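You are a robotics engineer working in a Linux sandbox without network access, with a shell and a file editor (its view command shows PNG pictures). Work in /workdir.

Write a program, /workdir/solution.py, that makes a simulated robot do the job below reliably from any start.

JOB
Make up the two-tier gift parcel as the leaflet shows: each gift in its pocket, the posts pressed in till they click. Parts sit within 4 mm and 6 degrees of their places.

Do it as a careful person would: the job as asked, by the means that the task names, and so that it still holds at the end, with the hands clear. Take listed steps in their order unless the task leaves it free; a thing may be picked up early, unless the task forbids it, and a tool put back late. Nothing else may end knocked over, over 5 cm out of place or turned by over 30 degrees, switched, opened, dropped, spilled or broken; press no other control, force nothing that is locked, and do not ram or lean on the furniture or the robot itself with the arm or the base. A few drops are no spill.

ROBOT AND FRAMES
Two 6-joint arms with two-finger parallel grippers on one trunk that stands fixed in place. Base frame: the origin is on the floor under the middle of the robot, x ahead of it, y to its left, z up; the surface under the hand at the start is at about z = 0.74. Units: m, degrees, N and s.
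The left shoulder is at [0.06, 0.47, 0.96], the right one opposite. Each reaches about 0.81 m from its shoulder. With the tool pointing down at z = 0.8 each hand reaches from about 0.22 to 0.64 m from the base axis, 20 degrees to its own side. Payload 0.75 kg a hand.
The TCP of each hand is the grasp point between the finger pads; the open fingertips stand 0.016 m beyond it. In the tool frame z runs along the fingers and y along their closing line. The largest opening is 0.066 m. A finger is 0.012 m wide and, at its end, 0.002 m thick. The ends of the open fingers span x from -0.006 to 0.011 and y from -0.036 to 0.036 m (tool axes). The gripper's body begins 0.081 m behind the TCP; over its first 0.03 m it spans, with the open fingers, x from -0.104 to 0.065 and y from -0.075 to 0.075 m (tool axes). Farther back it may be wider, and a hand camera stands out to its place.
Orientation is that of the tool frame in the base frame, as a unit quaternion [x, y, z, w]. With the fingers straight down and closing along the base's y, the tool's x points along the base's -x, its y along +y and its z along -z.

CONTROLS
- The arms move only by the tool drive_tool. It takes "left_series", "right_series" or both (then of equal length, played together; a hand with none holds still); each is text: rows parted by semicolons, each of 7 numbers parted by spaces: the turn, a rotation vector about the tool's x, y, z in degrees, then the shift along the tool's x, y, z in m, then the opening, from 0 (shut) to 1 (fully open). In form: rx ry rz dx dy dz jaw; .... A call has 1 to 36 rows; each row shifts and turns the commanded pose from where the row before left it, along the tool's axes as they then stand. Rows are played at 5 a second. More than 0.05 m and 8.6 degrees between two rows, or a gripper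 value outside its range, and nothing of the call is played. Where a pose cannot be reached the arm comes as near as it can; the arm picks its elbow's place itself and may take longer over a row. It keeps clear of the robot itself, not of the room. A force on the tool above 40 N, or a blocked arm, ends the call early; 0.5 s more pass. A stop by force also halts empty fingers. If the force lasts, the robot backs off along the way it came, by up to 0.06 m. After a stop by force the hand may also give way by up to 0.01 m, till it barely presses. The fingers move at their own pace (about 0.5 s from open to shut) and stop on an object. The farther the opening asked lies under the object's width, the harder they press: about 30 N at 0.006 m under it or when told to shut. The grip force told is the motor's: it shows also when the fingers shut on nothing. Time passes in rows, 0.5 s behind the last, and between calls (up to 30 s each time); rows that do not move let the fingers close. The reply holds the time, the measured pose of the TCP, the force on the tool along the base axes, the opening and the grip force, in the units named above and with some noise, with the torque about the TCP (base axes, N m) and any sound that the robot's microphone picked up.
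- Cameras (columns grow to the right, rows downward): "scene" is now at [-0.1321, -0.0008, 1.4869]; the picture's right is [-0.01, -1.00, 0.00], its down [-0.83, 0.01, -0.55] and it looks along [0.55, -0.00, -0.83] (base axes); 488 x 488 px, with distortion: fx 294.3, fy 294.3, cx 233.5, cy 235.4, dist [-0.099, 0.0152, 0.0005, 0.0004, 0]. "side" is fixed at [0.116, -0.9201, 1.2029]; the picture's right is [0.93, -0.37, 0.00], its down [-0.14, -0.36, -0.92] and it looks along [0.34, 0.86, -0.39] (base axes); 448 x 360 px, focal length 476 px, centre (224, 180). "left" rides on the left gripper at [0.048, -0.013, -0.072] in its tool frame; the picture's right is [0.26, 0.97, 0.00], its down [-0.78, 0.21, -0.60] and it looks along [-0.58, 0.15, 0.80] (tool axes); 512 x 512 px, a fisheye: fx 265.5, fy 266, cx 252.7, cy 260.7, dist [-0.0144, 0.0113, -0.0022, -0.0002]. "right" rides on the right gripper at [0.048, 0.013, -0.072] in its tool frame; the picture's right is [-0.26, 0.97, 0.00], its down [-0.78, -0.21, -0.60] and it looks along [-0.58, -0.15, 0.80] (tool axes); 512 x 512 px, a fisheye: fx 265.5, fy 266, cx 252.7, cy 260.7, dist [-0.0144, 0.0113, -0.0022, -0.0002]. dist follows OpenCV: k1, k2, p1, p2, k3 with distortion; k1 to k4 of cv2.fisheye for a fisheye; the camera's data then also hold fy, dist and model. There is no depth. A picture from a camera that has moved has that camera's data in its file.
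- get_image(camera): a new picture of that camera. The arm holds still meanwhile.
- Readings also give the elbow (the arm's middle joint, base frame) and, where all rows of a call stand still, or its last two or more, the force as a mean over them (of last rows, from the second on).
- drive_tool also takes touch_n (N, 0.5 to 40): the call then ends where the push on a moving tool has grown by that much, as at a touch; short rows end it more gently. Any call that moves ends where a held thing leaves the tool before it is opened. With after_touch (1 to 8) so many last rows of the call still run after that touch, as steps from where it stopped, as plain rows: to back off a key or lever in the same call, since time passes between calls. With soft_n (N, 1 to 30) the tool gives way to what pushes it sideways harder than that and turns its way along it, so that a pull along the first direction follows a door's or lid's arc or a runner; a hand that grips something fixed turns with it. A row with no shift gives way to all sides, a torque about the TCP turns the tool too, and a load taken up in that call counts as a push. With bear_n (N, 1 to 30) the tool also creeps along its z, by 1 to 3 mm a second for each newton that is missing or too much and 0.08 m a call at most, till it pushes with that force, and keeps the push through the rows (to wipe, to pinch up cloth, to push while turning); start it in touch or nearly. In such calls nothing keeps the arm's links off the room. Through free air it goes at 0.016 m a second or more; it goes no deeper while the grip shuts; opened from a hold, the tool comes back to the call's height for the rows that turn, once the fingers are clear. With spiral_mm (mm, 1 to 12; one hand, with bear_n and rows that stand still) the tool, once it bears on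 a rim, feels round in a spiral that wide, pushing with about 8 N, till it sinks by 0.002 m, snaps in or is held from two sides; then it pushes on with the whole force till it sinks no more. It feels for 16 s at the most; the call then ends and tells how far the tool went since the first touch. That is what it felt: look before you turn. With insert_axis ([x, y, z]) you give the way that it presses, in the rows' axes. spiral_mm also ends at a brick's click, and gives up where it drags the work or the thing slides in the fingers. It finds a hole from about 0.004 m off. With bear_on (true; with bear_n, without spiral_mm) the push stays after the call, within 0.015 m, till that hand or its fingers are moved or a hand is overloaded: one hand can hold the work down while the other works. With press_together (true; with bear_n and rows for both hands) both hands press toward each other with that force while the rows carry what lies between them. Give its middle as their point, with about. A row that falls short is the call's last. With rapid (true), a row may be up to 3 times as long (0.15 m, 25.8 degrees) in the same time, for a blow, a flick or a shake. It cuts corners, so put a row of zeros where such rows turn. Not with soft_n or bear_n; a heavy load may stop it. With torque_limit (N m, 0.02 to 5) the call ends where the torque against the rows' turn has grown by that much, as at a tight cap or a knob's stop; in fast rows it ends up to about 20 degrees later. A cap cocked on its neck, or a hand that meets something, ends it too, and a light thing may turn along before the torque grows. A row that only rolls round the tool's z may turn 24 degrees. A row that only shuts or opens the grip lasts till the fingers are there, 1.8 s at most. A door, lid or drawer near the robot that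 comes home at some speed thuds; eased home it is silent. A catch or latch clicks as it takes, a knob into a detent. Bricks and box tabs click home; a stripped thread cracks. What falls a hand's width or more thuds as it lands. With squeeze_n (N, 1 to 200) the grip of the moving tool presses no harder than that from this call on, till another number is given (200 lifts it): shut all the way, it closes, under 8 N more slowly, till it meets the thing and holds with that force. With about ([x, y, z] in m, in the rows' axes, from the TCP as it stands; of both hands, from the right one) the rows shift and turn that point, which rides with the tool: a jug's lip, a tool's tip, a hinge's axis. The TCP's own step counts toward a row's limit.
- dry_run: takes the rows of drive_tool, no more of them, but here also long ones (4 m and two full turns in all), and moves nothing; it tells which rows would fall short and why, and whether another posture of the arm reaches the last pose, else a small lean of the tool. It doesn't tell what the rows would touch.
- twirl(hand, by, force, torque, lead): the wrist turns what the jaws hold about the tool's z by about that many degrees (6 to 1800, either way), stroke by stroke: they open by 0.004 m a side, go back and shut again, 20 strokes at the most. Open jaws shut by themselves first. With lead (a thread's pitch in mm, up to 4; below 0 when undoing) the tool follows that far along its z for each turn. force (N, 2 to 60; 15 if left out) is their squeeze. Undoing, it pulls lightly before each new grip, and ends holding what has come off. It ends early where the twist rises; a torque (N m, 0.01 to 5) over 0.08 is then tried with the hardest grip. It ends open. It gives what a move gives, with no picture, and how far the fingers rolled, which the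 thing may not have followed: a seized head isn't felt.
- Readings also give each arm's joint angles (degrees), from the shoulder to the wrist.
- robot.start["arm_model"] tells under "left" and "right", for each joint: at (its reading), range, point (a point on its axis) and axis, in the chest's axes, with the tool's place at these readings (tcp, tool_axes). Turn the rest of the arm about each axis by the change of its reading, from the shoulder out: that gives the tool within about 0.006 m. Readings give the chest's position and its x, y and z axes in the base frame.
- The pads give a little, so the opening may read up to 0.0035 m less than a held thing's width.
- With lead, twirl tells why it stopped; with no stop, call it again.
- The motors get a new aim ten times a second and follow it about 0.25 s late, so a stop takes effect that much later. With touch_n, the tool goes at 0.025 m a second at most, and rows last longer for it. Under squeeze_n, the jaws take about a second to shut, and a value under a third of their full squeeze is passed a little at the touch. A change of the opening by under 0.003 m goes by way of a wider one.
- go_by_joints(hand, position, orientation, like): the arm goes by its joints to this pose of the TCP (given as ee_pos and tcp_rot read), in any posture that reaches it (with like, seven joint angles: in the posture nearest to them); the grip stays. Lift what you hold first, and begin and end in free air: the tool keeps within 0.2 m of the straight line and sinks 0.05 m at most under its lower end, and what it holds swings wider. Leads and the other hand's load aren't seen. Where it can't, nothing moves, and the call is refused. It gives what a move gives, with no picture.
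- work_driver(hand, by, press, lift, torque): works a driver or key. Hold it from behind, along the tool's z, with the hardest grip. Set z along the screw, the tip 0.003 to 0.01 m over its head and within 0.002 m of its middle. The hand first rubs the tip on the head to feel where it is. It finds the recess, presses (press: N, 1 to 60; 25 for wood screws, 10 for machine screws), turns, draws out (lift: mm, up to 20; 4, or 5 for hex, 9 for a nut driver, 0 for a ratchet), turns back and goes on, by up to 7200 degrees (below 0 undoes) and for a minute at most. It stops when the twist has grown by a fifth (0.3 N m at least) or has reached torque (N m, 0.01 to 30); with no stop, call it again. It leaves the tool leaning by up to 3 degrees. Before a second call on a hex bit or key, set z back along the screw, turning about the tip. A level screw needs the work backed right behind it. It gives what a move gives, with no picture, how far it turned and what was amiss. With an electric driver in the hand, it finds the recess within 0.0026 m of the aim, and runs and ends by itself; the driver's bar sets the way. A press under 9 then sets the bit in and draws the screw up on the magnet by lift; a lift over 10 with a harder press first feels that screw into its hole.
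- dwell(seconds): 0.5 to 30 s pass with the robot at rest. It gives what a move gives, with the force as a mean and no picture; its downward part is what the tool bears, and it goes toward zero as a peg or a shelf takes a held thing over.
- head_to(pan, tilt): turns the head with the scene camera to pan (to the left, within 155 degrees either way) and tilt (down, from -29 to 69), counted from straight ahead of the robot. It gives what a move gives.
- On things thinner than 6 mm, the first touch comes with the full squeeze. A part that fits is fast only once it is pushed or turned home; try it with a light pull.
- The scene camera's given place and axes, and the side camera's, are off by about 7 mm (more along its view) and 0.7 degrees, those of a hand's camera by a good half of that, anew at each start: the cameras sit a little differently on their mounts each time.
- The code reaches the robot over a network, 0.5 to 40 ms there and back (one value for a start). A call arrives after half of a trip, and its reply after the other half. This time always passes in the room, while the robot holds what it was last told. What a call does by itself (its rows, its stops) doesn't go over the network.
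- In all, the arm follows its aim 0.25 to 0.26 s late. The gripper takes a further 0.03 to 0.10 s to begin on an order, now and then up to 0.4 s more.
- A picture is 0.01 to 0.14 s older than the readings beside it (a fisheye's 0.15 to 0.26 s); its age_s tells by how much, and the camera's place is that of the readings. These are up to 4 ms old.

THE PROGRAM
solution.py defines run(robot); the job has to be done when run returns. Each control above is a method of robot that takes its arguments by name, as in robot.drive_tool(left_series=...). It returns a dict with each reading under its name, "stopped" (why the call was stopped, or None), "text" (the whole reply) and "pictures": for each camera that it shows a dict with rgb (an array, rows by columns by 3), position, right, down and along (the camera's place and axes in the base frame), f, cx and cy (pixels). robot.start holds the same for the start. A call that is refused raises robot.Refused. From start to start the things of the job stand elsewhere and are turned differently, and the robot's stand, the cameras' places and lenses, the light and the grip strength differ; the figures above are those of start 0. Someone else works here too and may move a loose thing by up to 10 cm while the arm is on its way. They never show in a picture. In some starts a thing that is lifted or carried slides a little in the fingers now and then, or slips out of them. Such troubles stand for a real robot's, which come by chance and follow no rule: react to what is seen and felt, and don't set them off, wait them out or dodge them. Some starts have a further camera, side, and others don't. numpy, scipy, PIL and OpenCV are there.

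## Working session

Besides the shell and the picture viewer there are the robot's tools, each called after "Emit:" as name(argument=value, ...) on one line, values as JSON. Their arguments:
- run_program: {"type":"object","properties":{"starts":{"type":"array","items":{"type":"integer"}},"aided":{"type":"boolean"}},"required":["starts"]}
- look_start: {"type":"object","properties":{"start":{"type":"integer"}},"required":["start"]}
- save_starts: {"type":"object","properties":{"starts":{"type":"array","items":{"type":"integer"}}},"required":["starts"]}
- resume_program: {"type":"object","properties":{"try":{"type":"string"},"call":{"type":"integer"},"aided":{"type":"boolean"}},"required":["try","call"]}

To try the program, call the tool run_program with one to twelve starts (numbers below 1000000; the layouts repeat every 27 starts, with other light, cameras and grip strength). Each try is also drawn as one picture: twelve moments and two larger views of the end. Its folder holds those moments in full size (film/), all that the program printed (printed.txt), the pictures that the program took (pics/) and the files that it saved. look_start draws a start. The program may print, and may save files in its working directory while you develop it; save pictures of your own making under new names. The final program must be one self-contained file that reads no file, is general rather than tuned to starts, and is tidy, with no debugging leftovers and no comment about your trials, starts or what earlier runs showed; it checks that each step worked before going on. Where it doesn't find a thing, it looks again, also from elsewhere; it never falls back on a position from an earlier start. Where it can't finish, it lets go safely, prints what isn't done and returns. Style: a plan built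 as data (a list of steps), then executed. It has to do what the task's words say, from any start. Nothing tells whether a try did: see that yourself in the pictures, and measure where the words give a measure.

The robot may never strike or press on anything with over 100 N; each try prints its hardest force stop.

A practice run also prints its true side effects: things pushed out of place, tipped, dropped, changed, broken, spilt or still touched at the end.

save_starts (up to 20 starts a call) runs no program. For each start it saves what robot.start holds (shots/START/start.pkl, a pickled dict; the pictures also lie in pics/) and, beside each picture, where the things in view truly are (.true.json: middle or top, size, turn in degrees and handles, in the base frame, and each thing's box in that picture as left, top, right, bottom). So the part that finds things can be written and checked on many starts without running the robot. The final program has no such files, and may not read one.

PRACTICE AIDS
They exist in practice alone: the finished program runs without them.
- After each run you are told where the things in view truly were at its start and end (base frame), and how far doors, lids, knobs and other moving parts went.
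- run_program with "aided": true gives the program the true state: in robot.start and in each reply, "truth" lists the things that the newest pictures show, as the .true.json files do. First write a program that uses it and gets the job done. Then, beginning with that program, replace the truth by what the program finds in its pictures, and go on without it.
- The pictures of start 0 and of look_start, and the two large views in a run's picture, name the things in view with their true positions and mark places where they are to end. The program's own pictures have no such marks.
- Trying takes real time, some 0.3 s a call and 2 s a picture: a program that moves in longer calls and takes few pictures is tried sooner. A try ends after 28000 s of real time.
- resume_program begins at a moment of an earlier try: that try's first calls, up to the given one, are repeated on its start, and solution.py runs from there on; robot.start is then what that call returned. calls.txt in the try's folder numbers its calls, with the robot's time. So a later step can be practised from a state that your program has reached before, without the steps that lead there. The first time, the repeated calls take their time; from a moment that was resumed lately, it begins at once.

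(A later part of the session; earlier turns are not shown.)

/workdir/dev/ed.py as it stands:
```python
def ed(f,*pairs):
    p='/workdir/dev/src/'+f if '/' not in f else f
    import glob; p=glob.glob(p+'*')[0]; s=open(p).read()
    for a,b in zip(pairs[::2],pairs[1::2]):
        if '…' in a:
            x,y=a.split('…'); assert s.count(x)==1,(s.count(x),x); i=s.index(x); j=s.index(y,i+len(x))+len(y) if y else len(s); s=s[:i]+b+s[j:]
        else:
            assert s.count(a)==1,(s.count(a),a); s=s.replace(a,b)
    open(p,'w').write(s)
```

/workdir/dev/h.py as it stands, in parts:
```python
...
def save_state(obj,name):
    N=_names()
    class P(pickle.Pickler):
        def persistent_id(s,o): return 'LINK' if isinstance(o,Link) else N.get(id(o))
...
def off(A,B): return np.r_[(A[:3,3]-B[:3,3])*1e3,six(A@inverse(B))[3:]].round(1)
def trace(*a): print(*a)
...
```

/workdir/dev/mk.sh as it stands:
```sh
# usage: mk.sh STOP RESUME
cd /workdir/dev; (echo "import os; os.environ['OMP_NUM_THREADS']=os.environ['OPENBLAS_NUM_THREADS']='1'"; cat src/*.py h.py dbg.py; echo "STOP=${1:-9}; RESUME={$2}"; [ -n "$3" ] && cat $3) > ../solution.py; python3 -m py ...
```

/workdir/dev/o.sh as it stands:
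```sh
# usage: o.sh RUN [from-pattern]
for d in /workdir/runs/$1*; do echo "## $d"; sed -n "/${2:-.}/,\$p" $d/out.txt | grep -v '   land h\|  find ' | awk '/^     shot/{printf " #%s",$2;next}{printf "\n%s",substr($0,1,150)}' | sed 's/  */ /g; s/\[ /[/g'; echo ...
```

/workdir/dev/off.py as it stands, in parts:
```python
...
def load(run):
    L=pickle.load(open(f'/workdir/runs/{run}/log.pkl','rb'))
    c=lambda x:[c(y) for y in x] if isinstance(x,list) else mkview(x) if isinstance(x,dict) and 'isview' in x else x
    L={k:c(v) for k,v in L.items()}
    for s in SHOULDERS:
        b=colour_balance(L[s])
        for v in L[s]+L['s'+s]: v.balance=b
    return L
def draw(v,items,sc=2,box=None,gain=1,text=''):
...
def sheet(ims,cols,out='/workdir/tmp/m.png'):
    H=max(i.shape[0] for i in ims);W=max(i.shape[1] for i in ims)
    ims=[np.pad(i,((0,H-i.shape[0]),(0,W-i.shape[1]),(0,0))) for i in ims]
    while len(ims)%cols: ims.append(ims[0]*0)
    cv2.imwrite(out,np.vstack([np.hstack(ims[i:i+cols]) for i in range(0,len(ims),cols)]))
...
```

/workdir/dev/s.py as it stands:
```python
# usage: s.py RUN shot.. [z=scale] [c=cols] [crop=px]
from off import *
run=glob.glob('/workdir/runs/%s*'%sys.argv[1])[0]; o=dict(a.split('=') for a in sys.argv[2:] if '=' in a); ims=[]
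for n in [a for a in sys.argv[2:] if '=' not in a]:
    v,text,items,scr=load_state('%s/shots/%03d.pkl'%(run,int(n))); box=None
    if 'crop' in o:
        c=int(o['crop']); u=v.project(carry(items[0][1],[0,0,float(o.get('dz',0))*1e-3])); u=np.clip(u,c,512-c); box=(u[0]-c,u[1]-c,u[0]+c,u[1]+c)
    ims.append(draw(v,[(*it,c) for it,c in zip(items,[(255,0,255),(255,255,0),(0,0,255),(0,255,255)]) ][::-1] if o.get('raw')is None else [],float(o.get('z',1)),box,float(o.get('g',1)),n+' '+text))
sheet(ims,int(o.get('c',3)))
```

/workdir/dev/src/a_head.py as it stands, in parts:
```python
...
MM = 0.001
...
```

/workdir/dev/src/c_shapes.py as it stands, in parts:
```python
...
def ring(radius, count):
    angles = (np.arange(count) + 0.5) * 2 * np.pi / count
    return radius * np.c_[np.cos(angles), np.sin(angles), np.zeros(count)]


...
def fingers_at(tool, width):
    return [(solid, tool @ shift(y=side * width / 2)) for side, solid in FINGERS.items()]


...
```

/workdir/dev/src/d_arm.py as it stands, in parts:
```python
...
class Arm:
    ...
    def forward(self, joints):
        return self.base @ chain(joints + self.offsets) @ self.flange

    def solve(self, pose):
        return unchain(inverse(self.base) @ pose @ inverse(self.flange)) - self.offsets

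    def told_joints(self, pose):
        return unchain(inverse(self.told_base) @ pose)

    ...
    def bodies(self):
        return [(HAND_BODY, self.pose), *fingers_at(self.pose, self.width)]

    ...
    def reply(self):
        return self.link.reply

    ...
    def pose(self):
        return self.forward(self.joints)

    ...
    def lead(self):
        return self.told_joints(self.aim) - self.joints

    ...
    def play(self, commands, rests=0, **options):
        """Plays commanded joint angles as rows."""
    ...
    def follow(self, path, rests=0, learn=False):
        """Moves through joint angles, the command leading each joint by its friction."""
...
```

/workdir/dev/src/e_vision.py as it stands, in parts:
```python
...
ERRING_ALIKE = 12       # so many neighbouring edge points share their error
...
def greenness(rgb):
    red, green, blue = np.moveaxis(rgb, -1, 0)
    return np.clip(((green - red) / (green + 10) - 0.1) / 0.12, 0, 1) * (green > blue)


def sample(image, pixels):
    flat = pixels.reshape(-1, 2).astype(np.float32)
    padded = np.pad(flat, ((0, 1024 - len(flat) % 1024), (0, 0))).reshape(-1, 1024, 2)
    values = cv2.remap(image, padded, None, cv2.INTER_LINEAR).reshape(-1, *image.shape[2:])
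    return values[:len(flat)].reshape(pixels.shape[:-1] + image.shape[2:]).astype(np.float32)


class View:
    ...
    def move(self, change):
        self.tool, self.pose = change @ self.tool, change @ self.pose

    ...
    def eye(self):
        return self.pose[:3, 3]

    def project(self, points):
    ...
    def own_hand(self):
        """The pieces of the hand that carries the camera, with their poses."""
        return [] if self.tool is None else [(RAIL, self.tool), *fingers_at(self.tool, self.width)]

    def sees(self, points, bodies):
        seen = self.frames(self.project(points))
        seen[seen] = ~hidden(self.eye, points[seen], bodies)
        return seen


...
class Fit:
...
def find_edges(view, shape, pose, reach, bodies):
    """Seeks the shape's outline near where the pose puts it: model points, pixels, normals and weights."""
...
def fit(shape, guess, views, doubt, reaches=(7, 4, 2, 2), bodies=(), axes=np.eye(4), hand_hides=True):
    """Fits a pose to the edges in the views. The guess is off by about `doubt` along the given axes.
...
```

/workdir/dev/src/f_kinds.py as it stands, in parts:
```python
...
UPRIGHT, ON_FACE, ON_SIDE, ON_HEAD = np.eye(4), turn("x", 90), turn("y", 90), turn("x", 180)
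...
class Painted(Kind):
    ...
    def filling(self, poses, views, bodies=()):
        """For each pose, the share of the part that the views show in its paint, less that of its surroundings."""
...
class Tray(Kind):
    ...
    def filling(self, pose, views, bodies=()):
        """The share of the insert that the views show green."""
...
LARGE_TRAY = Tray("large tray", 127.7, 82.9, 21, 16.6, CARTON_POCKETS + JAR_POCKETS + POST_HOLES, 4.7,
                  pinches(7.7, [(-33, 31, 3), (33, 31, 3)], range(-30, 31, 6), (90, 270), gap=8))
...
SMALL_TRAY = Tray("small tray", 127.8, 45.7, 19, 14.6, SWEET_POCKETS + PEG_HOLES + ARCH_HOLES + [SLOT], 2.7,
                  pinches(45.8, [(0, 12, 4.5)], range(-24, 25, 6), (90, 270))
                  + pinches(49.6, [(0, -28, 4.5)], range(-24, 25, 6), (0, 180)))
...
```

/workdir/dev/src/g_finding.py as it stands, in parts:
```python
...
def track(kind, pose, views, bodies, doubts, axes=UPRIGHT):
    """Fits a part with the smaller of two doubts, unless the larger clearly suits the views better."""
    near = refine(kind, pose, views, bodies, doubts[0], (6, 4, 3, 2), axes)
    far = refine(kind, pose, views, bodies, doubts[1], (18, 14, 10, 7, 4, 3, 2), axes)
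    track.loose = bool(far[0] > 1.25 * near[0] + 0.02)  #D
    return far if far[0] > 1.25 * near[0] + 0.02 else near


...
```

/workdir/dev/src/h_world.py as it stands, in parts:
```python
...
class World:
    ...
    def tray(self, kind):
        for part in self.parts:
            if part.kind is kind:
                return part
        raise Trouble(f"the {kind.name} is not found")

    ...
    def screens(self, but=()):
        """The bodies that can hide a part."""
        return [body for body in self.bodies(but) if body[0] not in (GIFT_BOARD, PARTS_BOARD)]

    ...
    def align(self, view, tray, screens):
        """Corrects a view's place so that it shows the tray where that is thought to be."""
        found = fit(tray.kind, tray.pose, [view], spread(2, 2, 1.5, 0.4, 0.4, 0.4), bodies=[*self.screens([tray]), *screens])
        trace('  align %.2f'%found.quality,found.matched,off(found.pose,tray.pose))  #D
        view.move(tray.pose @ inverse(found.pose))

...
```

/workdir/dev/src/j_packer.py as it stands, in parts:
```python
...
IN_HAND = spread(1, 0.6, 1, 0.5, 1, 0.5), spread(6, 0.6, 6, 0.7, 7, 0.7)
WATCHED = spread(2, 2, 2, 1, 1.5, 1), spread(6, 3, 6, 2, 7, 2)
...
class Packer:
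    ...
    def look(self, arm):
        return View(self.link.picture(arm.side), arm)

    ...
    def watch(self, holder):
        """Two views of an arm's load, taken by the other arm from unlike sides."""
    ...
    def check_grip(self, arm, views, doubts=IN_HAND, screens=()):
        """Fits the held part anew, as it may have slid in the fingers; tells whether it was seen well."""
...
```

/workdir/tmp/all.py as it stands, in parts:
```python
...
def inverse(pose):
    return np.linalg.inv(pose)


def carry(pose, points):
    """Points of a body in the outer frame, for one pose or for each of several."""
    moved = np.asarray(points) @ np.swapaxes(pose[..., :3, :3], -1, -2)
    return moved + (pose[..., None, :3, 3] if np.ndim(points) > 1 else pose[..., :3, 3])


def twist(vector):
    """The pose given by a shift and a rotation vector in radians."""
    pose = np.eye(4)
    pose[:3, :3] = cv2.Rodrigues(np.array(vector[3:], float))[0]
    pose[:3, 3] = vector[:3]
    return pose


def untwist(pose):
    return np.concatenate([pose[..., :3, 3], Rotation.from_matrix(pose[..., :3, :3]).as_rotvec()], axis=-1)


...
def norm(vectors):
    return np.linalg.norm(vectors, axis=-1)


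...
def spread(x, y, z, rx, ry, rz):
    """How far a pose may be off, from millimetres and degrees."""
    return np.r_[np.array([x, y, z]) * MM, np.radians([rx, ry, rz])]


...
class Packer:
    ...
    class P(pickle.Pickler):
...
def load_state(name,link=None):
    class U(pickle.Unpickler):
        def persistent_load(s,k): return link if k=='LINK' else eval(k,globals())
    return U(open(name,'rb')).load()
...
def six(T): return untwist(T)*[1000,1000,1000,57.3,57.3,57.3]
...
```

```bash
cd /workdir/dev; sh o.sh 031
```

```text
## /workdir/runs/031_start10

== CP 370 put the cartons in the back row t 557.0 cpu 3 18:59:00
== CP 370 put the jars in the front row t 557.0 cpu 3 18:59:00
== CP 370 press the posts in till they click t 557.0 cpu 3 18:59:00
== CP 370 post t 557.0 cpu 3 18:59:00
 FILL post right cost 3.6 w13 (458 -321 l0 y-20) tilt 24 (392 101 l0 y1) tilt 24 
 refit post 1 0.64 [-0.4 -0.7 -1. -0.4 0.2 -0.2] #1
 at grasp [0.8 -1. 0.3 -0.3 -0.2 -0.3] F 2.6
 closed 12.4 of 13.0 [0.6 -0. 0. -0.1 -0.4 -0.2]
 in hand 1 0.45 [0.1 0.4 0. -0.1 0. 0. ] w 12.4 #2
 refit large tray 1 0.28 [1.8 0.8 0.3 0.1 -0. -0.1] #3
 refit large tray 2 0.42 [-1. -0.4 -0.6 -0. 0. 0. ] #4 #5
 align 0.55 26 [-0.1 -0.3 0.1 0. -0. -0. ]
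 align 0.44 21 [-0.4 -0.1 -0.3 0.1 0. -0. ]
 in hand 2 0.68 [-2.3 0.7 -1. -0. -0. 0. ] w 12.4 #6 #7
 heard: snap
 LANDED post short 0.6 [1.8 2.4 0.5 -0.2 0.1 -0.1]
 refit post 1 0.48 [0. -1.2 -0.1 -0.2 0.3 -0.1] unsettled #8
== CP 402 post t 613.1 cpu 6 18:59:42
 FILL post right cost 3.5 w13 (459 -276 l0 y-12) tilt 18 (337 101 l0 y31) tilt 18 
 refit post 1 0.56 [-1. -0.1 0.4 0. 0.3 0. ] #9
 at grasp [0.1 -0. -0.9 -0.2 -0.1 0.1] F 2.7
 closed 12.2 of 13.0 [0.5 0.4 -0.8 0.1 -0.3 0.1]
 in hand 1 0.36 [-0.1 0.4 0. -0.1 -0. 0. ] w 12.2 #10
 refit large tray 1 0.39 [-0.6 2.7 0.1 -0. 0. -0.3] loose #11
 refit large tray 2 0.24 [0.2 -0.1 -0.2 -0. -0. -0. ] #12 #13
 align 0.32 6 [0.3 -0.2 -0.1 -0. -0. -0. ]
 align 0.37 13 [-0.2 0. -0.2 0. 0. 0. ]
 in hand 2 0.75 [-1.6 0.4 -1.5 0. 0.1 -0. ] w 12.2 #14 #15
 LANDED post short 13.5 [1.3 0.7 13.5 -0.1 -0.1 0.3]
 in hand 1 0.36 [0.1 0.3 0. -0. 0.2 -0. ] w 12.2 #16
 refit large tray 1 0.26 [-0.6 -0.6 0.2 -0. 0. 0.1] #17
 refit large tray 2 0.24 [0.2 -0.1 -0.2 0. -0. -0. ] #18 #19
 align 0.37 7 [0.4 -0.5 0. 0. -0. -0. ]
 align 0.47 16 [-0.2 0.1 -0.2 0. 0. 0. ]
 in hand 2 0.72 [-1.2 -0. -1.1 0. -0.1 -0. ] w 12.1 #20 #21
 heard: snap
 LANDED post short 2.1 [0.7 -0.3 2.1 -0.3 0.3 0.3]
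 refit post 1 0.35 [0.9 -2.2 -0.2 0.8 -0.1 -0.3] unsettled #22
== CP 450 post t 698.0 cpu 11 19:00:48
 FILL post right cost 3.2 w13 (458 -186 l1 y44) tilt 1 (394 -121 l0 y75) tilt 0 
 refit post 1 0.42 [-0.5 -0.9 -1.8 -0.3 -0.4 0. ] #23
 at grasp [0.6 -0.4 -0.9 -0.1 -0. -0.3] F 3.6
 closed 12.5 of 13.0 [0.5 -0.4 -1. -0.3 -0.1 -0.4]
 in hand 1 0.40 [-0.1 0.6 0.1 -0.3 -0. 0. ] w 12.5 #24
 refit large tray 1 0.60 [0.6 -2.8 0.1 0. 0. 0. ] #25
 refit large tray 2 0.40 [-0.2 0.4 -0.1 -0. -0. -0. ] #26 #27
 align 0.39 14 [0.1 0.1 -0. -0. -0. -0. ]
 align 0.58 14 [-0.2 0.1 0. 0. 0. -0. ]
 in hand 2 0.46 [0.4 1. -1.6 -0. 0.4 0. ] w 12.5 #28 #29
 heard: snap
 LANDED post short 0.7 [0.1 -0.6 0.7 -0.4 0.2 -0.1]
 refit post 1 0.56 [0.5 -0.9 0.1 -0.2 -0.1 0.1] unsettled #30
== CP 479 post t 743.3 cpu 13 19:01:22
 FILL post right cost 3.2 w13 (458 -231 l0 y24) tilt 0 (338 -123 l0 y75) tilt 0 
 refit post 1 0.42 [-1. -0.3 -0.7 0.1 0.2 -0. ] #31
 at grasp [-0. 0.2 -0.3 0.1 0. 0.2] F 1.5
 closed 12.4 of 13.0 [-0.1 0.3 -0.4 0.3 0.2 0.3]
 in hand 1 0.55 [0.3 -0.1 -0. 0. -0.1 0. ] w 12.4 #32
 refit large tray 1 0.31 [0.1 -0.5 0.2 -0. 0. 0. ] #33
 refit large tray 1 0.43 [0.2 1.6 0.7 0. 0. 0. ] #34
 align 0.54 26 [-1. 0.6 -0. 0.1 0. 0.1]
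 align 0.54 25 [-0. 0.3 0.6 -0. 0. -0. ]
 in hand 2 0.51 [0.7 0.1 -0.6 0.2 0.6 -0. ] w 12.4 #35 #36
 LANDED post short 11.6 [-0. -0.5 11.6 0.1 -0.1 -0.6]
 in hand 1 0.35 [-0.2 0.2 -0.1 -0.1 -0.3 -0. ] w 12.4 #37
 refit large tray 1 0.41 [-0. -1.6 -0.8 -0. -0. 0. ] #38
 refit large tray 1 0.48 [0.3 1.7 0.8 0. 0. -0. ] #39
 align 0.51 39 [-0.5 0.6 0.3 0.1 0. -0.1]
 align 0.47 22 [-0.1 0.6 0.2 0. 0. -0. ]
 in hand 2 0.56 [0.2 0.7 -0.8 0. 0.3 0. ] w 12.4 #40 #41
 LANDED post short 12.6 [-0.2 -0.1 12.6 0.2 -0.2 -0.4]
 in hand 1 0.47 [0. 0.2 -0.1 -0.1 -0.2 0. ] w 12.4 #42
 refit large tray 1 0.32 [-0.1 -1.6 -0.8 -0. -0. 0. ] #43
 refit large tray 1 0.38 [0.1 1.4 0.7 0. 0. -0.1] #44
 align 0.44 24 [-0.8 0.5 -0.1 0. 0. -0. ]
 align 0.43 20 [-0.1 0.5 0.4 0. 0. 0. ]
 in hand 2 0.47 [-0.2 -0.6 -0.2 0.2 0. -0. ] w 12.4 #45 #46
 LANDED post short 12.7 [-0.7 -0.7 12.7 0.2 -0.1 -0. ]
 in hand 1 0.49 [-0.1 0.2 -0.1 -0.2 -0.4 0. ] w 12.4 #47
 refit large tray 1 0.37 [-0.1 -1.6 -0.7 -0. -0. 0. ] #48
 refit large tray 1 0.41 [0.2 1.6 0.8 0. 0.1 -0. ] #49
 align 0.45 25 [-0.5 0.4 -0.2 0. 0. -0. ]
 align 0.52 25 [-0.2 0.5 0.5 0. 0. -0. ]
 in hand 2 0.47 [-0.1 0. -0. 0. 0. -0. ] w 12.4 #50 #51
 LANDED post short 12.9 [-0.1 -0.4 12.9 0.4 -0.2 0.7]
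 in hand 1 0.53 [0.3 -0.1 -0.1 -0. -0.1 0. ] w 12.4 #52
 refit large tray 1 0.47 [-3.1 -1.7 -0.5 -0.1 -0. 1.4] loose #53
 refit large tray 1 0.47 [-0.2 0.5 -0.5 0.1 -0. 0. ] #54
 align 0.55 26 [0.1 0.2 -0.1 0. 0. 0. ]
 in hand 1 0.38 [0.2 0.8 0.1 -0.2 0.2 -0. ] w 12.4 #55
 LANDED post short 2.3 [0.1 -0.7 2.3 -0.3 0.2 0.8]
 heard: snap
 press [-0. -0.7 1.4 -0.4 0.3 0.4] 10.3 1
 refit post 1 0.61 [0.4 -1. 0.1 -0.2 -0.1 -0. ] unsettled #56
== CP 602 set the small tray on the posts t 933.3 cpu 20 19:04:07
== CP 602 small tray t 933.3 cpu 20 19:04:07
 FILL small tray right cost 3.2 w50 (338 -301 l0 y-90) tilt 0 (363 -11 l0 y-88) tilt 0 
 refit small tray 1 0.83 [0.1 -0.9 -0.1 0.1 0. -0.1] #57
 at grasp [-0.9 0.1 -0.2 -0. 0. -0.1] F 3.3
 closed 48.4 of 49.6 [-0.7 0.2 -0.3 0.2 0.2 0.1]
Traceback (most recent call last):
 File "solution.py", line 1904, in run
 try: execute(p,plan[:STOP-len(PLAN) or None])
 ~~~~~~~^^^^^^^^^^^^^^^^^^^^^^^^^^^^^^^^^
 File "solution.py", line 1910, in execute
 checkpoint(p,words); skill(p,*args)
 ~~~~~^^^^^^^^^
 File "solution.py", line 1825, in fill_all
 self.fill(seat)
 ~~~~~~~~~^^^^^^
 File "solution.py", line 1815, in fill
 return self.insert(move, seat)
 ~~~~~~~~~~~^^^^^^^^^^^^
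 File "solution.py", line 1735, in insert
 self.lift(arm)
 ~~~~~~~~~^^^^^
 File "solution.py", line 1682, in lift
 arm.slide(shift(z=height) @ arm.pose, step=5 * MM, rests=1)
 ~~~~~~~~~^^^^^^^^^^^^^^^^^^^^^^^^^^^^^^^^^^^^^^^^^^^^^^^^^^
 File "solution.py", line 464, in slide
 self.follow(self.nearest(np.array(poses[1:])), rests, learn)
 ~~~~~~~~~~~^^^^^^^^^^^^^^^^^^^^^^^^^^^^^^^^^^^^^^^^^^^^^^^^^
 File "solution.py", line 453, in follow
 self.play(commands, rests)
 ~~~~~~~~~^^^^^^^^^^^^^^^^^
 File "solution.py", line 435, in play
 raise Trouble(self.reply["stopped"] or f"the {self.side} arm fell short")
<run_path>.Trouble: stopped in row 8 (right hand): the held thing left the tool; the commanded pose is now the measured one
== CP 609 end t 949.9 cpu 21 19:04:18
```

```bash
cd /workdir/dev; python3 s.py 031 4 5 12 13 26 34 38 57 z=0.65 c=4; cp ../tmp/m.png ../tmp/m2.png;  python3 s.py 031 6 7 35 36 40 41 z=2.5 crop=70 dz=-30 c=3
```

```text
(no output)
```

View /workdir/tmp/m2.png

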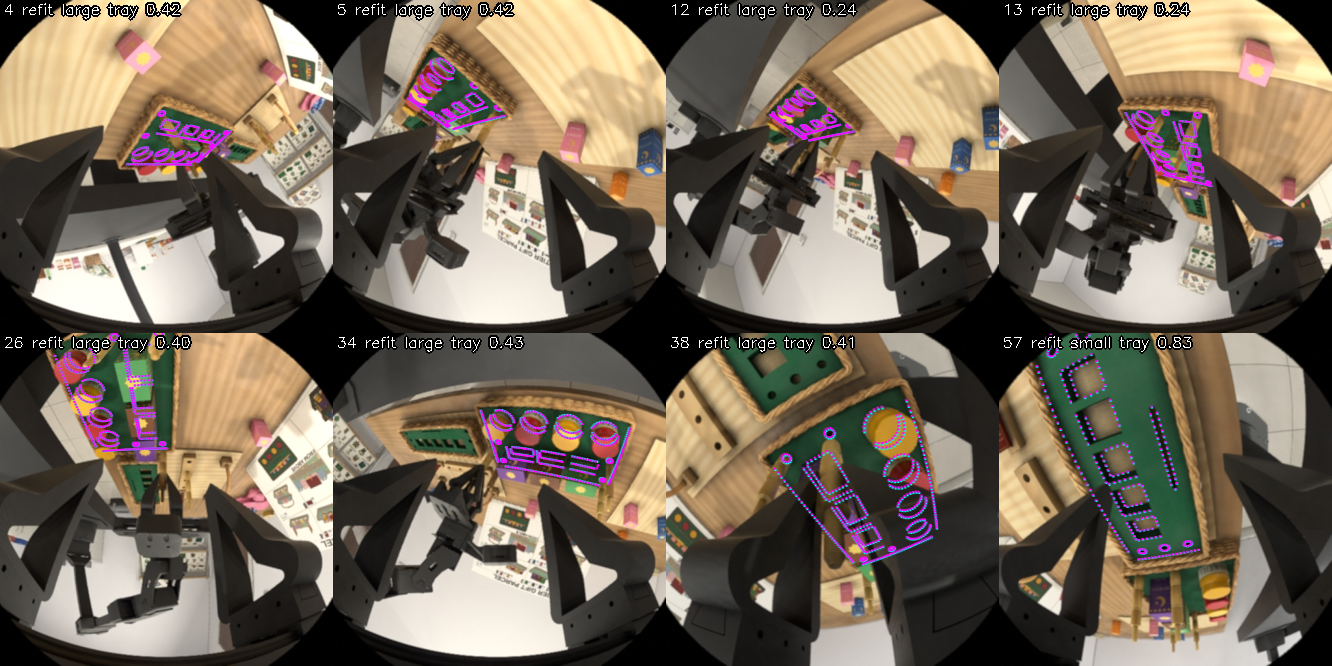

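View /workdir/tmp/m.png

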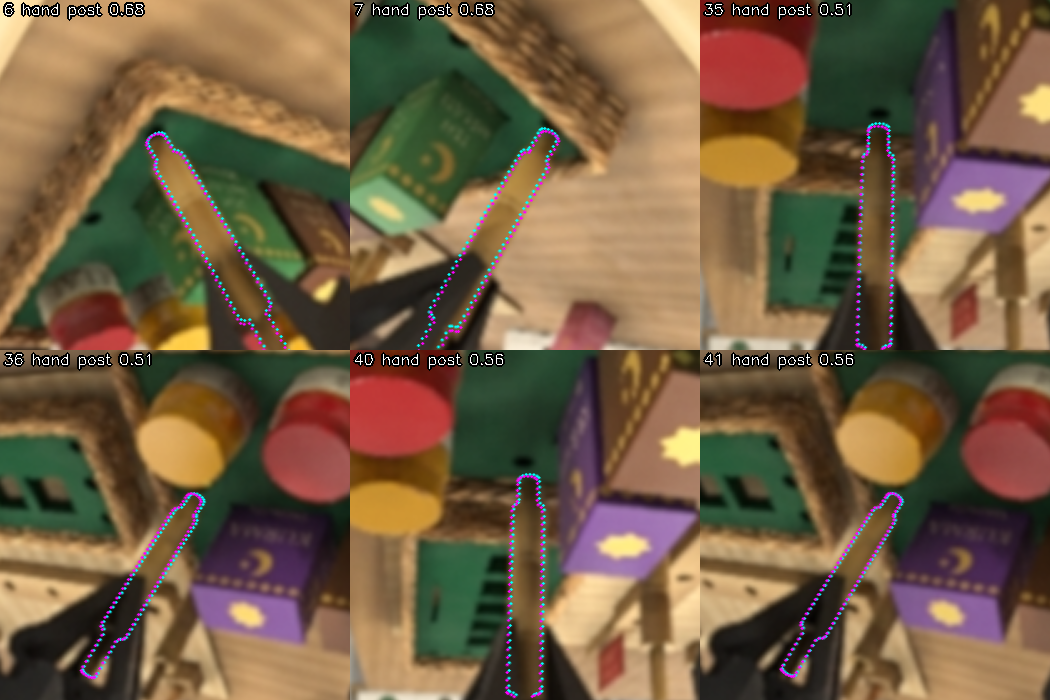

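```bash
cd /workdir/runs/031_start10; grep -B9 'LANDED' out.txt | grep 'land\|LANDED' | sed 's/  */ /g; s/\[ /[/g' | sed -n '1,20p;37,68p' | cut -c1-100; tail -8 calls.txt; ls film | tail -3
```

```text
 land h-4.2 [-0.1 -1. ] [-0.4 0.4 -0.3] F [2.0, 4.5, 1.6] [-0.4 -1.2]
 land h-5.0 [0.3 -0.5] [-0.4 0.2 -0.1] F [0.2, 3.0, 1.5] [-0.2 -1.1]
 land h-8.1 [0.3 -0.8] [-0.7 0.3 -0.2] F [-6.1, -10.6, 0.2] [-0.5 -0.5]
 land h-9.3 [0.1 -1. ] [-0.8 0.4 -0.2] F [-3.5, -5.6, 2.2] [-0.4 -0.3]
 land h-12.0 [0.2 -0.7] [-0.8 0.5 -0.2] F [-5.7, -8.8, 3.1] [-0.7 0.2]
 land h-12.3 [1.2 0.6] [-0.6 0.3 -0.2] F [-1.1, -3.8, 3.4] [-0.5 0.3]
 land h-12.5 [1.8 2.1] [-0.2 0.2 -0.1] F [0.4, 1.2, 4.3] [-0.2 0.3]
 land h-13.4 [1.8 2.2] [-0.2 0.1 -0.1] F [-2.3, -2.7, 10.6] [0.1 0. ]
 LANDED post short 0.6 [1.8 2.4 0.5 -0.2 0.1 -0.1]
 land h0.7 [-1.1 0.4] [0.1 -0.1 0.1] F [2.9, 3.8, 1.9] [-0.4 -1.4]
 land h0.5 [-0.9 0. ] [0. -0. 0.1] F [0.6, 2.8, 0.5] [-0.4 -1.3]
 land h0.5 [-0.2 -0.4] [-0. -0.1 -0.1] F [-5.3, -9.0, -0.2] [-0.4 -1.4]
 land h1.9 [0.7 -0.3] [-0.1 0. 0.3] F [-1.1, -1.3, 1.6] [-0.4 -0.7]
 land h0.3 [0.4 -0.7] [-0.1 -0. 0.1] F [1.5, 3.1, 1.2] [-0.4 -1.1]
 land h-0.0 [0.5 -0.8] [-0.1 -0. 0.1] F [-0.9, -1.1, 0.7] [-0.4 -1. ]
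 land h-0.1 [0.9 -0.3] [-0. -0.1 0.1] F [0.4, 1.6, 1.5] [-0.3 -1. ]
 land h-0.3 [1.2 0.3] [-0.2 0. 0.2] F [-5.6, -10.9, 1.3] [-0.8 0.4]
 land h-0.5 [1.3 0.7] [-0.1 -0.1 0.3] F [2.6, 3.5, 6.9] [-0.5 0.2]
 LANDED post short 13.5 [1.3 0.7 13.5 -0.1 -0.1 0.3]
 land h2.6 [-0.2 0.7] [0.2 -0.1 0.5] F [-2.6, -3.1, 1.3] [-0.3 -0.6]
 LANDED post short 0.7 [0.1 -0.6 0.7 -0.4 0.2 -0.1]
 land h1.1 [0.3 1.3] [0.5 -0.5 -0.6] F [-0.9, -1.0, 1.5] [-0.2 -0.5]
 land h1.0 [0.4 1.3] [0.5 -0.5 -0.6] F [-0.8, -1.4, 2.0] [-0.3 -0.5]
 land h1.6 [-0.1 -0.1] [0.3 -0.1 -0.5] F [-3.3, -3.6, 0.5] [-0.2 -0.5]
 land h0.7 [0.8 -0.2] [0.4 -0.2 -0.5] F [-1.3, 0.1, 2.5] [-0. -0.5]
 land h0.4 [0.9 -0.1] [0.4 -0.2 -0.5] F [-1.4, -1.3, 1.6] [-0.1 -0.5]
 land h-0.1 [1. -0.4] [0.3 -0.2 -0.5] F [-0.9, -2.2, 1.2] [-0.2 -0.5]
 land h-1.9 [0.7 -0.7] [0.1 -0.3 -0.5] F [-1.8, -3.0, 0.9] [-0.2 -0.5]
 land h-2.3 [0.1 -0.5] [0.1 -0.1 -0.6] F [-0.8, -0.7, 3.3] [0. -0.4]
 land h-2.4 [0.1 -0.5] [0.1 -0.1 -0.6] F [-2.7, -3.9, 7.8] [0.3 -0.4]
 LANDED post short 11.6 [-0. -0.5 11.6 0.1 -0.1 -0.6]
 land h1.2 [-1.6 -0.3] [0.1 -0.4 -0.2] F [-3.8, -4.4, 0.9] [-0.3 -0.5]
 land h0.5 [-0.7 -0.9] [-0. -0.3 -0.4] F [-1.4, -1.3, 2.2] [-0.4 -0.4]
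 land h0.4 [-0.5 -0.8] [0. -0.3 -0.4] F [-2.3, -1.8, 0.7] [-0.4 -0.4]
 land h0.3 [-0.2 -0.4] [0.2 -0.3 -0.4] F [-3.9, -4.9, 1.8] [-0.4 -0.5]
 land h0.2 [1. 0.7] [0.3 -0.5 -0.4] F [-1.4, -1.7, 1.8] [-0.2 -0.4]
 land h0.1 [1.2 1.1] [0.5 -0.5 -0.4] F [-0.6, -1.2, 1.4] [-0.2 -0.5]
 land h-1.1 [0.2 1.2] [0.5 -0.4 -0.2] F [0.0, 0.4, 1.7] [0. -0.6]
 land h-1.3 [-0.1 1.1] [0.4 -0.3 -0.5] F [-0.9, -2.4, 4.1] [0.2 -0.6]
 land h-1.4 [-0.1 0.1] [0.2 -0.2 -0.4] F [-3.2, -2.3, 6.3] [0.4 -0.4]
 LANDED post short 12.6 [-0.2 -0.1 12.6 0.2 -0.2 -0.4]
 land h9.3 [1. -1.7] [0. -0.1 0. ] F [-0.1, -1.1, 0.5] [-0.5 0. ]
 land h9.0 [1.5 -1.1] [0.1 -0.3 -0.1] F [0.9, 1.0, 1.7] [-0.3 0.1]
 land h7.0 [0.4 0. ] [0.3 -0.3 -0.2] F [0.5, -0.1, 2.4] [-0.2 -0.1]
 land h3.4 [0.3 0.4] [0.4 -0.3 -0.3] F [-1.2, -2.6, 0.4] [-0.3 -0.2]
 land h0.4 [-0.2 -0. ] [0.3 -0.3 -0.2] F [-2.8, -3.8, -0.3] [-0.4 -0.3]
 land h0.2 [-0.2 0.1] [0.3 -0.3 -0. ] F [0.6, 0.8, 2.9] [-0.2 -0.2]
 land h-1.3 [-0.6 -0.5] [0.2 -0.1 -0. ] F [-0.9, -1.7, 2.1] [-0.1 -0.2]
 land h-1.3 [-0.6 -0.5] [0.2 -0.1 -0. ] F [-2.0, -3.8, 6.2] [0.1 -0.3]
 LANDED post short 12.7 [-0.7 -0.7 12.7 0.2 -0.1 -0. ]
 land h2.0 [-0.9 1.9] [0.7 -0.3 0.4] F [-1.0, -1.9, 1.8] [-0.4 -0.3]
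 land h1.9 [-1. 1.9] [0.7 -0.3 0.4] F [0.7, -0.5, 1.0] [-0.4 -0.3]
602 933.3 s get_image
603 939.2 s drive_tool
604 943.0 s drive_tool
605 943.0 s get_image
606 943.8 s drive_tool
607 946.3 s drive_tool
608 947.5 s drive_tool
609 949.9 s drive_tool
09_855s.png
10_903s.png
11_950s.png
```

```bash
cd /workdir/dev; cat > e.py <<'E'
import cv2,sys,glob,numpy as np
cv2.imwrite('/workdir/tmp/m.png',np.vstack([np.hstack([i[600:,120:520],i[600:,760:1160]]) for r in sys.argv[1:] for f in glob.glob('/workdir/runs/%s*/film.png'%r) for i in [cv2.imread(f)]]))
E
python3 e.py 031
```

```text
(no output)
```

View /workdir/tmp/m.png

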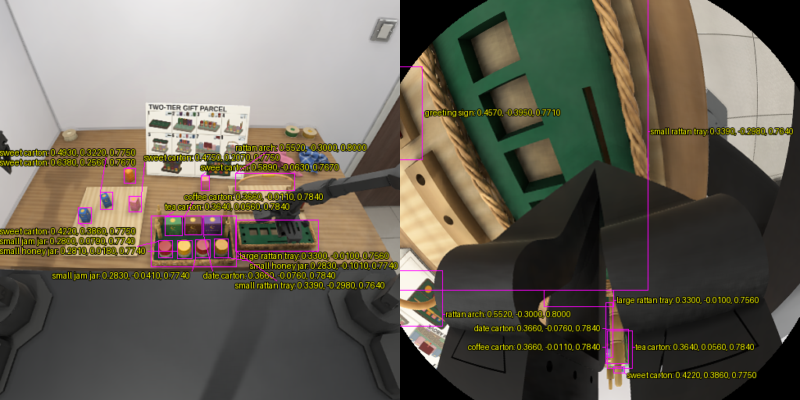

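```bash
cd /workdir/dev; cat > t2.py <<'E'
from off import *
p=load_state('/workdir/runs/029_start10/cp/78.pkl'); V=load_state(glob.glob('/workdir/runs/029_start10/survey_*')[0]); W=p.world
for K in LARGE_TRAY,SMALL_TRAY:
    t=W.tray(K); D=[]
    for v in V:
        if norm(v.eye-t.pose[:3,3])>.38: continue
        f=fit(K,t.pose,[v],spread(9,9,9,2,2,2),bodies=W.screens([t]))
        if f.matched<150: continue
        e=carry(inverse(f.pose),v.eye); P,I=K.rims[K.insert]; s=np.arange(24,-6,-.2)*MM
        X=carry(f.pose,P[:,None]+I[:,None]*s[:,None]); ok=v.sees(X[:,60],[*W.screens([t]),*v.own_hand()])&v.sees(X[:,-1],v.own_hand())
        C=sample(v.rgb,v.project(X)); R=C[...,0]**2.2; G=greenness(C)
        for i in np.flatnonzero(ok):
            phi=np.degrees(np.arctan2(-(e-P[i])@I[i],e[2])); d0=max(0,9*np.tan(np.radians(phi))); w=abs(s/MM-d0)<4.5
            if w.sum()<40 or G[i][w][0]<.5: continue
            r=R[i][w]; j=np.argmax(r>(r[0]+np.percentile(r,85))/2); D.append((phi,s[w][j]/MM,abs(I[i,0])))
    D=np.array(D); print(K.name)
    for a in range(-50,60,10):
        print(a,*['%d %.1f±%.1f'%(m.sum(),np.median(D[m,1]),np.subtract(*np.percentile(D[m,1],[84,16]))/2) if m.sum()>5 else '-' for ax in (0,1) for m in [(abs(D[:,0]-a)<4)&(D[:,2]==ax)]],end=' | ')
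    m=D[:,0]>0; f=lambda x:-x[0]+x[1]*np.tan(np.radians(D[m,0]))+3.5/np.cos(np.radians(D[m,0]))-D[m,1]
    r=least_squares(f,[3,8],loss='soft_l1',f_scale=.3); print('\n',r.x,np.median(abs(r.fun)))
E
python3 t2.py
```

```text
large tray
-50 38 0.5±0.9 97 -0.4±1.3 | -40 36 -0.2±0.5 99 -0.2±0.9 | -30 81 -0.6±0.7 - | -20 26 -1.0±0.6 - | -10 19 -0.8±0.2 33 -1.0±0.3 | 0 72 0.2±0.4 57 0.0±0.3 | 10 - 33 0.8±0.4 | 20 108 2.4±0.5 - | 30 - - | 40 - - | 50 - - | 
 [3.62 6.96] 0.22194925216805972
small tray
-50 36 0.4±1.1 - | -40 - 16 -0.1±1.2 | -30 - - | -20 36 -1.0±0.3 34 -0.8±0.4 | -10 - - | 0 36 1.2±0.2 - | 10 - - | 20 - - | 30 - - | 40 25 9.4±0.3 - | 50 - - | 
 [2.48 8.85] 0.21945201385415025
```

```bash
cd /workdir/dev; python3 - <<'E'
from ed import ed
ed('e_','def fit(shape, guess…','''def linearise(view, shape, pose, frame, reach, bodies):
    """For each edge point in sight: its weight, its miss in pixels, and how a twist in the frame moves it."""
    others = [body for body in bodies if body[0] is not shape or norm((body[1] - pose)[:3, 3]) > 0.025]
    points, found, normals, weights = find_edges(view, shape, pose, reach, others)
    places = carry(pose, points)
    moved = (view.project(places + np.r_[np.zeros((1, 3)), frame[:3, :3].T * 1e-5][:, None]) * normals).sum(-1)
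    slope = (moved[1:] - moved[0]).T / 1e-5
    return weights, (found * normals).sum(1) - moved[0], np.c_[slope, np.cross((places - frame[:3, 3]) @ frame[:3, :3], slope)]


def fit(shape, guess, views, doubt, reaches=(7, 4, 2, 2), bodies=(), axes=np.eye(4), landmarks=()):
    """Fits a pose to the edges in the views. The guess is off by about `doubt` along the given axes.

    Further unknowns are by how many pixels light and blur swell the outline and, where there are
    landmarks (shapes at known poses), how far each view is off.
    """
    frame = axes.copy()
    frame[:3, 3] = guess[:3, 3]
    firmness = ERRING_ALIKE / np.r_[doubt, shape.SWELL, np.tile(VIEW_DOUBT, len(views) if landmarks else 0)] ** 2
    change, pose, drifts = np.zeros(len(firmness)), guess, [np.eye(4)] * len(views)
    for reach in reaches:
        rows = []
        for (index, view), (each, place) in itertools.product(enumerate(views), [(shape, pose), *landmarks]):
            weights, misses, slope = linearise(view, each, drifts[index] @ place, frame, reach, [*bodies, *view.own_hand()])
            slopes = np.zeros((len(slope), len(change)))
            slopes[:, :7] = np.c_[slope, np.ones(len(slope))] * (place is pose)
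            if landmarks:
                slopes[:, 7 + 6 * index:13 + 6 * index] = slope
            rows.append((weights, misses, slopes))
        (weights, misses, slopes), step = map(np.concatenate, zip(*rows)), np.zeros(len(change))
        for scale in reach / np.array([1.5, 2, 3, 4, 4, 4]):
            left = misses - slopes @ step
            weighted = slopes.T * weights / (0.25 + 0.25 * (left / scale) ** 2)
            information = weighted @ slopes
            step = np.linalg.solve(information + np.diag(firmness), weighted @ misses - change * firmness)
        change = change + step
        pose = frame @ twist(change[:6]) @ inverse(frame) @ guess
        drifts = [frame @ twist(drift) @ inverse(frame) for drift in change[7:].reshape(-1, 6)] or drifts
    own = slopes[:, 6] > 0
    fit.note = (int(((weights > 0.25) & (abs(left) < 1.2) & ~own).sum()), int((~own).sum()), *(change[7:].reshape(-1,6)[:,:3]*1e3).round(1))  #D
    return Fit(pose, information[:6, :6], int(((weights > 0.25) & (abs(left) < 1.2) & own).sum()), int(own.sum()),
               [view.moved(inverse(drift)) for view, drift in zip(views, drifts)] if landmarks else views)
''','''    def move(self, change):
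        self.tool, self.pose = change @ self.tool, change @ self.pose
''','''    def moved(self, change):
        view = copy.copy(self)
        view.tool, view.pose = change @ self.tool, change @ self.pose
        return view
''','''# edge points in sight
''','''# edge points in sight
    views: list                 # as placed by the landmarks
''','share their error\n','share their error\nVIEW_DOUBT = spread(2.5, 2.5, 1.5, 0.4, 0.4, 0.5)\n')
ed('g_',', (14, 9, 5, 3, 2), hand_hides=False)',', (14, 9, 5, 3, 2))','steady.pose = arm.told_mount','steady.pose, steady.tool = arm.told_mount, None',
'reaches=(7, 5, 3, 2, 2), axes=UPRIGHT):','reaches=(7, 5, 3, 2, 2), **options):',
'''reaches, bodies, axes)
    check = fit(kind, found.pose, views,''','''reaches, bodies, **options)
    check = fit(kind, found.pose, found.views,''','kind.filling(found.pose, views, bodies), 0)','kind.filling(found.pose, found.views, bodies), 0)',
'doubts, axes=UPRIGHT):','doubts, **options):','(6, 4, 3, 2), axes)','(7, 5, 3, 2, 2), **options)\n    track.note = fit.note  #D','4, 3, 2), axes)','4, 3, 2), **options)')
ed('h_','''    def align(self…inverse(found.pose))
''','''    def landmarks(self, tray):
        """A tray and the parts that are fast in it."""
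        return [(part.kind, part.pose) for part in self.parts if part is tray or (part.host is tray and part.seat.clicks)]
''')
ed('j_','doubts=IN_HAND, screens=()):','doubts=IN_HAND, landmarks=()):',
'''[*self.world.screens([part]), *screens], doubts, arm.pose)''','''[*self.world.screens([part]), *fingers_at(arm.pose, arm.width)], doubts,
                               axes=arm.pose, landmarks=landmarks)''',"'loose'*track.loose); [shot","'loose'*track.loose,*(track.note if landmarks else ())); [shot",
'''        views = self.watch(arm) if watched…WATCHED, arm.bodies())
''','''        if watched or not all(seen):
            views = [views[0].moved(arm.pose @ inverse(views[0].tool)), *self.watch(arm)]
            self.check_grip(arm, views, WATCHED, self.world.landmarks(tray))
''','''views = [views[0].moved(arm.pose @ inverse(views[0].tool)), *self.watch(arm)]
            self.check_grip(arm, views,''','''self.check_grip(arm, [*self.watch(arm), self.look(arm)],''',
'            if short < seat.depth - 5 * MM:','            if short < seat.depth - BITE:')
ed('d_','''        reluctance, patience = …        return error[2]
''','''        reluctance, patience = np.diag([3.0, 1.0, 6.0, 2.5, 1.0, 1.0]), 8
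        nudges = [np.zeros(6), *(np.r_[way * 0.8 * MM, 0, 0, 0] for way in ring(1, 5)[[0, 2, 4, 1, 3]])]
        for _ in range(90):
            feet = self.forward(self.joints + np.r_[np.zeros((1, 6)), 0.1 * np.eye(6)]) @ foot
            errors = np.c_[feet[:, :3, 3] - home[:3, 3], untwist(feet @ inverse(home))[:, 3:]]
            error, slopes = errors[0], (errors[1:] - errors[0]).T / 0.1
            height, arc = error[2] - depth, slopes[:, 1] / slopes[2, 1]
            astray = error - arc * max(height, 0) - nudges[0]
            trace('   land h%.1f'%(height*1e3),astray[:2]*1e3,np.degrees(astray[3:]),'F',self.reply[self.side+'_force'],self.lead[1:3])  #D
            if error[2] < -8 * MM:
                break
            if self.push > push - self.load.kind.weight:
                if not depth or height < -BITE or len(nudges) == 1:
                    break
                trace('  peck h%.1f'%(height*1e3),error[:2]*1e3,'%.1f'%np.degrees(error[5]))  #D
                self.follow(self.joints + np.outer([2, 3, 3, 2], [0, MM / slopes[2, 1], 0, 0, 0, 0]))
                nudges, patience = nudges[1:], 6
                continue
            wait = depth > 0 and 0 < height < 4 * MM and norm(astray * weights) > 5.5 and patience > 0
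            patience -= wait
            step = 0.0 if wait else 2 * MM if height > -3 * MM else 3 * MM
            weighted = (slopes - np.outer(arc, slopes[2])).T * weights
            wanted = -0.6 * astray if height > -3 * MM else arc * step - 0.15 * astray
            change = np.linalg.solve(weighted @ weighted.T + reluctance ** 2, weighted @ (wanted * weights))
            change[1] = max(-(step + slopes[2] @ change) / slopes[2, 1], 0)
            self.play(self.told_joints(self.aim) + change)
        return error[2]
''','        Tells how far above','        Where it bears on the rim, it is eased off and set a little aside. Tells how far above',
'TOUCH = 5.0 ','BITE = 5 * MM   # a part that has sunk this far below a rim has found its way in\nTOUCH = 5.0 ')
E
sed -i 's/^View.__getstate__.*/import copyreg\ndef _rv(s): return copyreg.__newobj__,(View,),{k:({} if k=="maps" else v) for k,v in s.__dict__.items() if k!="open"}/; s/    class P(pickle.Pickler):/&\n        dispatch_table={View:_rv}/' h.py
sh mk.sh 9 "10:('031',602)"
```

```text
(no output)
```

Emit:
resume_program(try="031_start10", call=602)

```text
start 10: the program ran to its end; ended at 947 s after 5 calls; force stops 1, the hardest at 40 N; side effects: parcel tier is still touched; picture: runs/032_start10/film.png
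truly, at the start (base frame, m): large rattan tray middle [0.436, 0.006, 0.756], turned -91.0 degrees; tea carton middle [0.722, 0.337, 0.778], turned -40.0 degrees; coffee carton middle [0.407, 0.509, 0.778], turned -114.0 degrees; date carton middle [0.559, 0.491, 0.778], turned -125.0 degrees; small jam jar middle [0.304, 0.432, 0.776], turned -113.0 degrees; small honey jar middle [0.576, 0.183, 0.776], turned -64.0 degrees; small jam jar middle [0.408, 0.304, 0.776], turned -85.0 degrees; small honey jar middle [0.398, 0.227, 0.776], turned -7.0 degrees; small rattan tray middle [0.337, -0.3, 0.764], turned -90.0 degrees; sweet carton middle [0.422, 0.386, 0.775], turned -88.0 degrees; sweet carton middle [0.589, -0.063, 0.767], turned -87.0 degrees; sweet carton middle [0.638, 0.256, 0.767], turned 137.0 degrees; sweet carton middle [0.475, 0.207, 0.775], turned 74.0 degrees; sweet carton middle [0.493, 0.322, 0.775], turned 125.0 degrees; greeting sign middle [0.457, -0.395, 0.771], turned -90.0 degrees; rattan arch middle [0.552, -0.3, 0.8], turned -90.0 degrees
truly, at the end (base frame, m): large rattan tray middle [0.33, -0.011, 0.756], turned -89.0 degrees; tea carton middle [0.364, 0.056, 0.784], turned -88.0 degrees; coffee carton middle [0.365, -0.011, 0.784], turned 90.0 degrees; date carton middle [0.366, -0.077, 0.784], turned 91.0 degrees; small jam jar middle [0.283, -0.042, 0.774], turned -153.0 degrees; small honey jar middle [0.281, 0.018, 0.774], turned -74.0 degrees; small jam jar middle [0.28, 0.078, 0.774], turned -70.0 degrees; small honey jar middle [0.283, -0.101, 0.774], turned -4.0 degrees; small rattan tray middle [0.339, -0.298, 0.764], turned -90.0 degrees; sweet carton middle [0.422, 0.386, 0.775], turned -88.0 degrees; sweet carton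 middle [0.589, -0.063, 0.767], turned -87.0 degrees; sweet carton middle [0.638, 0.256, 0.767], turned 137.0 degrees; sweet carton middle [0.475, 0.207, 0.775], turned 74.0 degrees; sweet carton middle [0.493, 0.322, 0.775], turned 125.0 degrees; greeting sign middle [0.457, -0.395, 0.771], turned -90.0 degrees; rattan arch middle [0.552, -0.3, 0.8], turned -90.0 degrees
```

```bash
cd /workdir/dev; sh o.sh 032 'small tray'
```

```text
## /workdir/runs/032_start10

== CP 602 set the small tray on the posts t 934.3 cpu 2 19:18:49
== CP 602 small tray t 934.3 cpu 2 19:18:49
 FILL small tray right cost 3.2 w50 (338 -301 l0 y-90) tilt 0 (363 -11 l0 y-88) tilt 0 
 refit small tray 1 0.81 [0.2 -0.9 -0.4 0.1 0. -0.1] #1
Traceback (most recent call last):
 File "solution.py", line 1928, in run
 try: execute(p,plan[:STOP-len(PLAN) or None])
 ~~~~~~~^^^^^^^^^^^^^^^^^^^^^^^^^^^^^^^^^
 File "solution.py", line 1934, in execute
 checkpoint(p,words); skill(p,*args)
 ~~~~~^^^^^^^^^
 File "solution.py", line 1847, in fill_all
 self.fill(seat)
 ~~~~~~~~~^^^^^^
 File "solution.py", line 1837, in fill
 return self.insert(move, seat)
 ~~~~~~~~~~~^^^^^^^^^^^^
 File "solution.py", line 1756, in insert
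 self.pick(move)
 ~~~~~~~~~^^^^^^
 File "solution.py", line 1696, in pick
 arm.slide(above, tool, step=7 * MM, rests=1, learn=True)
 ~~~~~~~~~^^^^^^^^^^^^^^^^^^^^^^^^^^^^^^^^^^^^^^^^^^^^^^^
 File "solution.py", line 465, in slide
 self.follow(self.nearest(np.array(poses[1:])), rests, learn)
 ~~~~~~~~~~~^^^^^^^^^^^^^^^^^^^^^^^^^^^^^^^^^^^^^^^^^^^^^^^^^
 File "solution.py", line 454, in follow
 self.play(commands, rests)
 ~~~~~~~~~^^^^^^^^^^^^^^^^^
 File "solution.py", line 436, in play
 raise Trouble(self.reply["stopped"] or f"the {self.side} arm fell short")
<run_path>.Trouble: stopped in row 7 (right hand): the force on the tool passed its limit at 40 N (the readings are from after the stop); the commande
== CP 607 end t 946.8 cpu 3 19:18:56
```

```bash
cd /workdir/dev; python3 e.py 032; cat > t3.py <<'E'
from off import *
import json
a=cv2.imread('/workdir/tmp/m.png')[:,400:]
v,text,items,scr=load_state('/workdir/runs/032_start10/shots/001.pkl')
sheet([cv2.resize(a,(600,600)),draw(v,[],1.17)],2)
print(six(inverse(items[0][1])@v.tool), v.joints)
E
python3 t3.py; tail -7 ../runs/032_start10/calls.txt; grep -n 'def anchor' -A8 src/d_arm.py | head -3
```

```text
[   0.77  -27.65   38.22 -178.2    -0.71    3.42] [ 34.68  10.07 132.83  -0.77  34.42 -55.63]
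601 934.3 s drive_tool
602 934.3 s get_image
603 940.2 s drive_tool
604 943.8 s drive_tool
605 943.8 s get_image
606 944.6 s drive_tool
607 946.8 s drive_tool
261:    def anchor(self):
262-        """Gives the arm an absolute command, so that its aim is known exactly. Needs free air."""
263-        if not self.aim_known:
```

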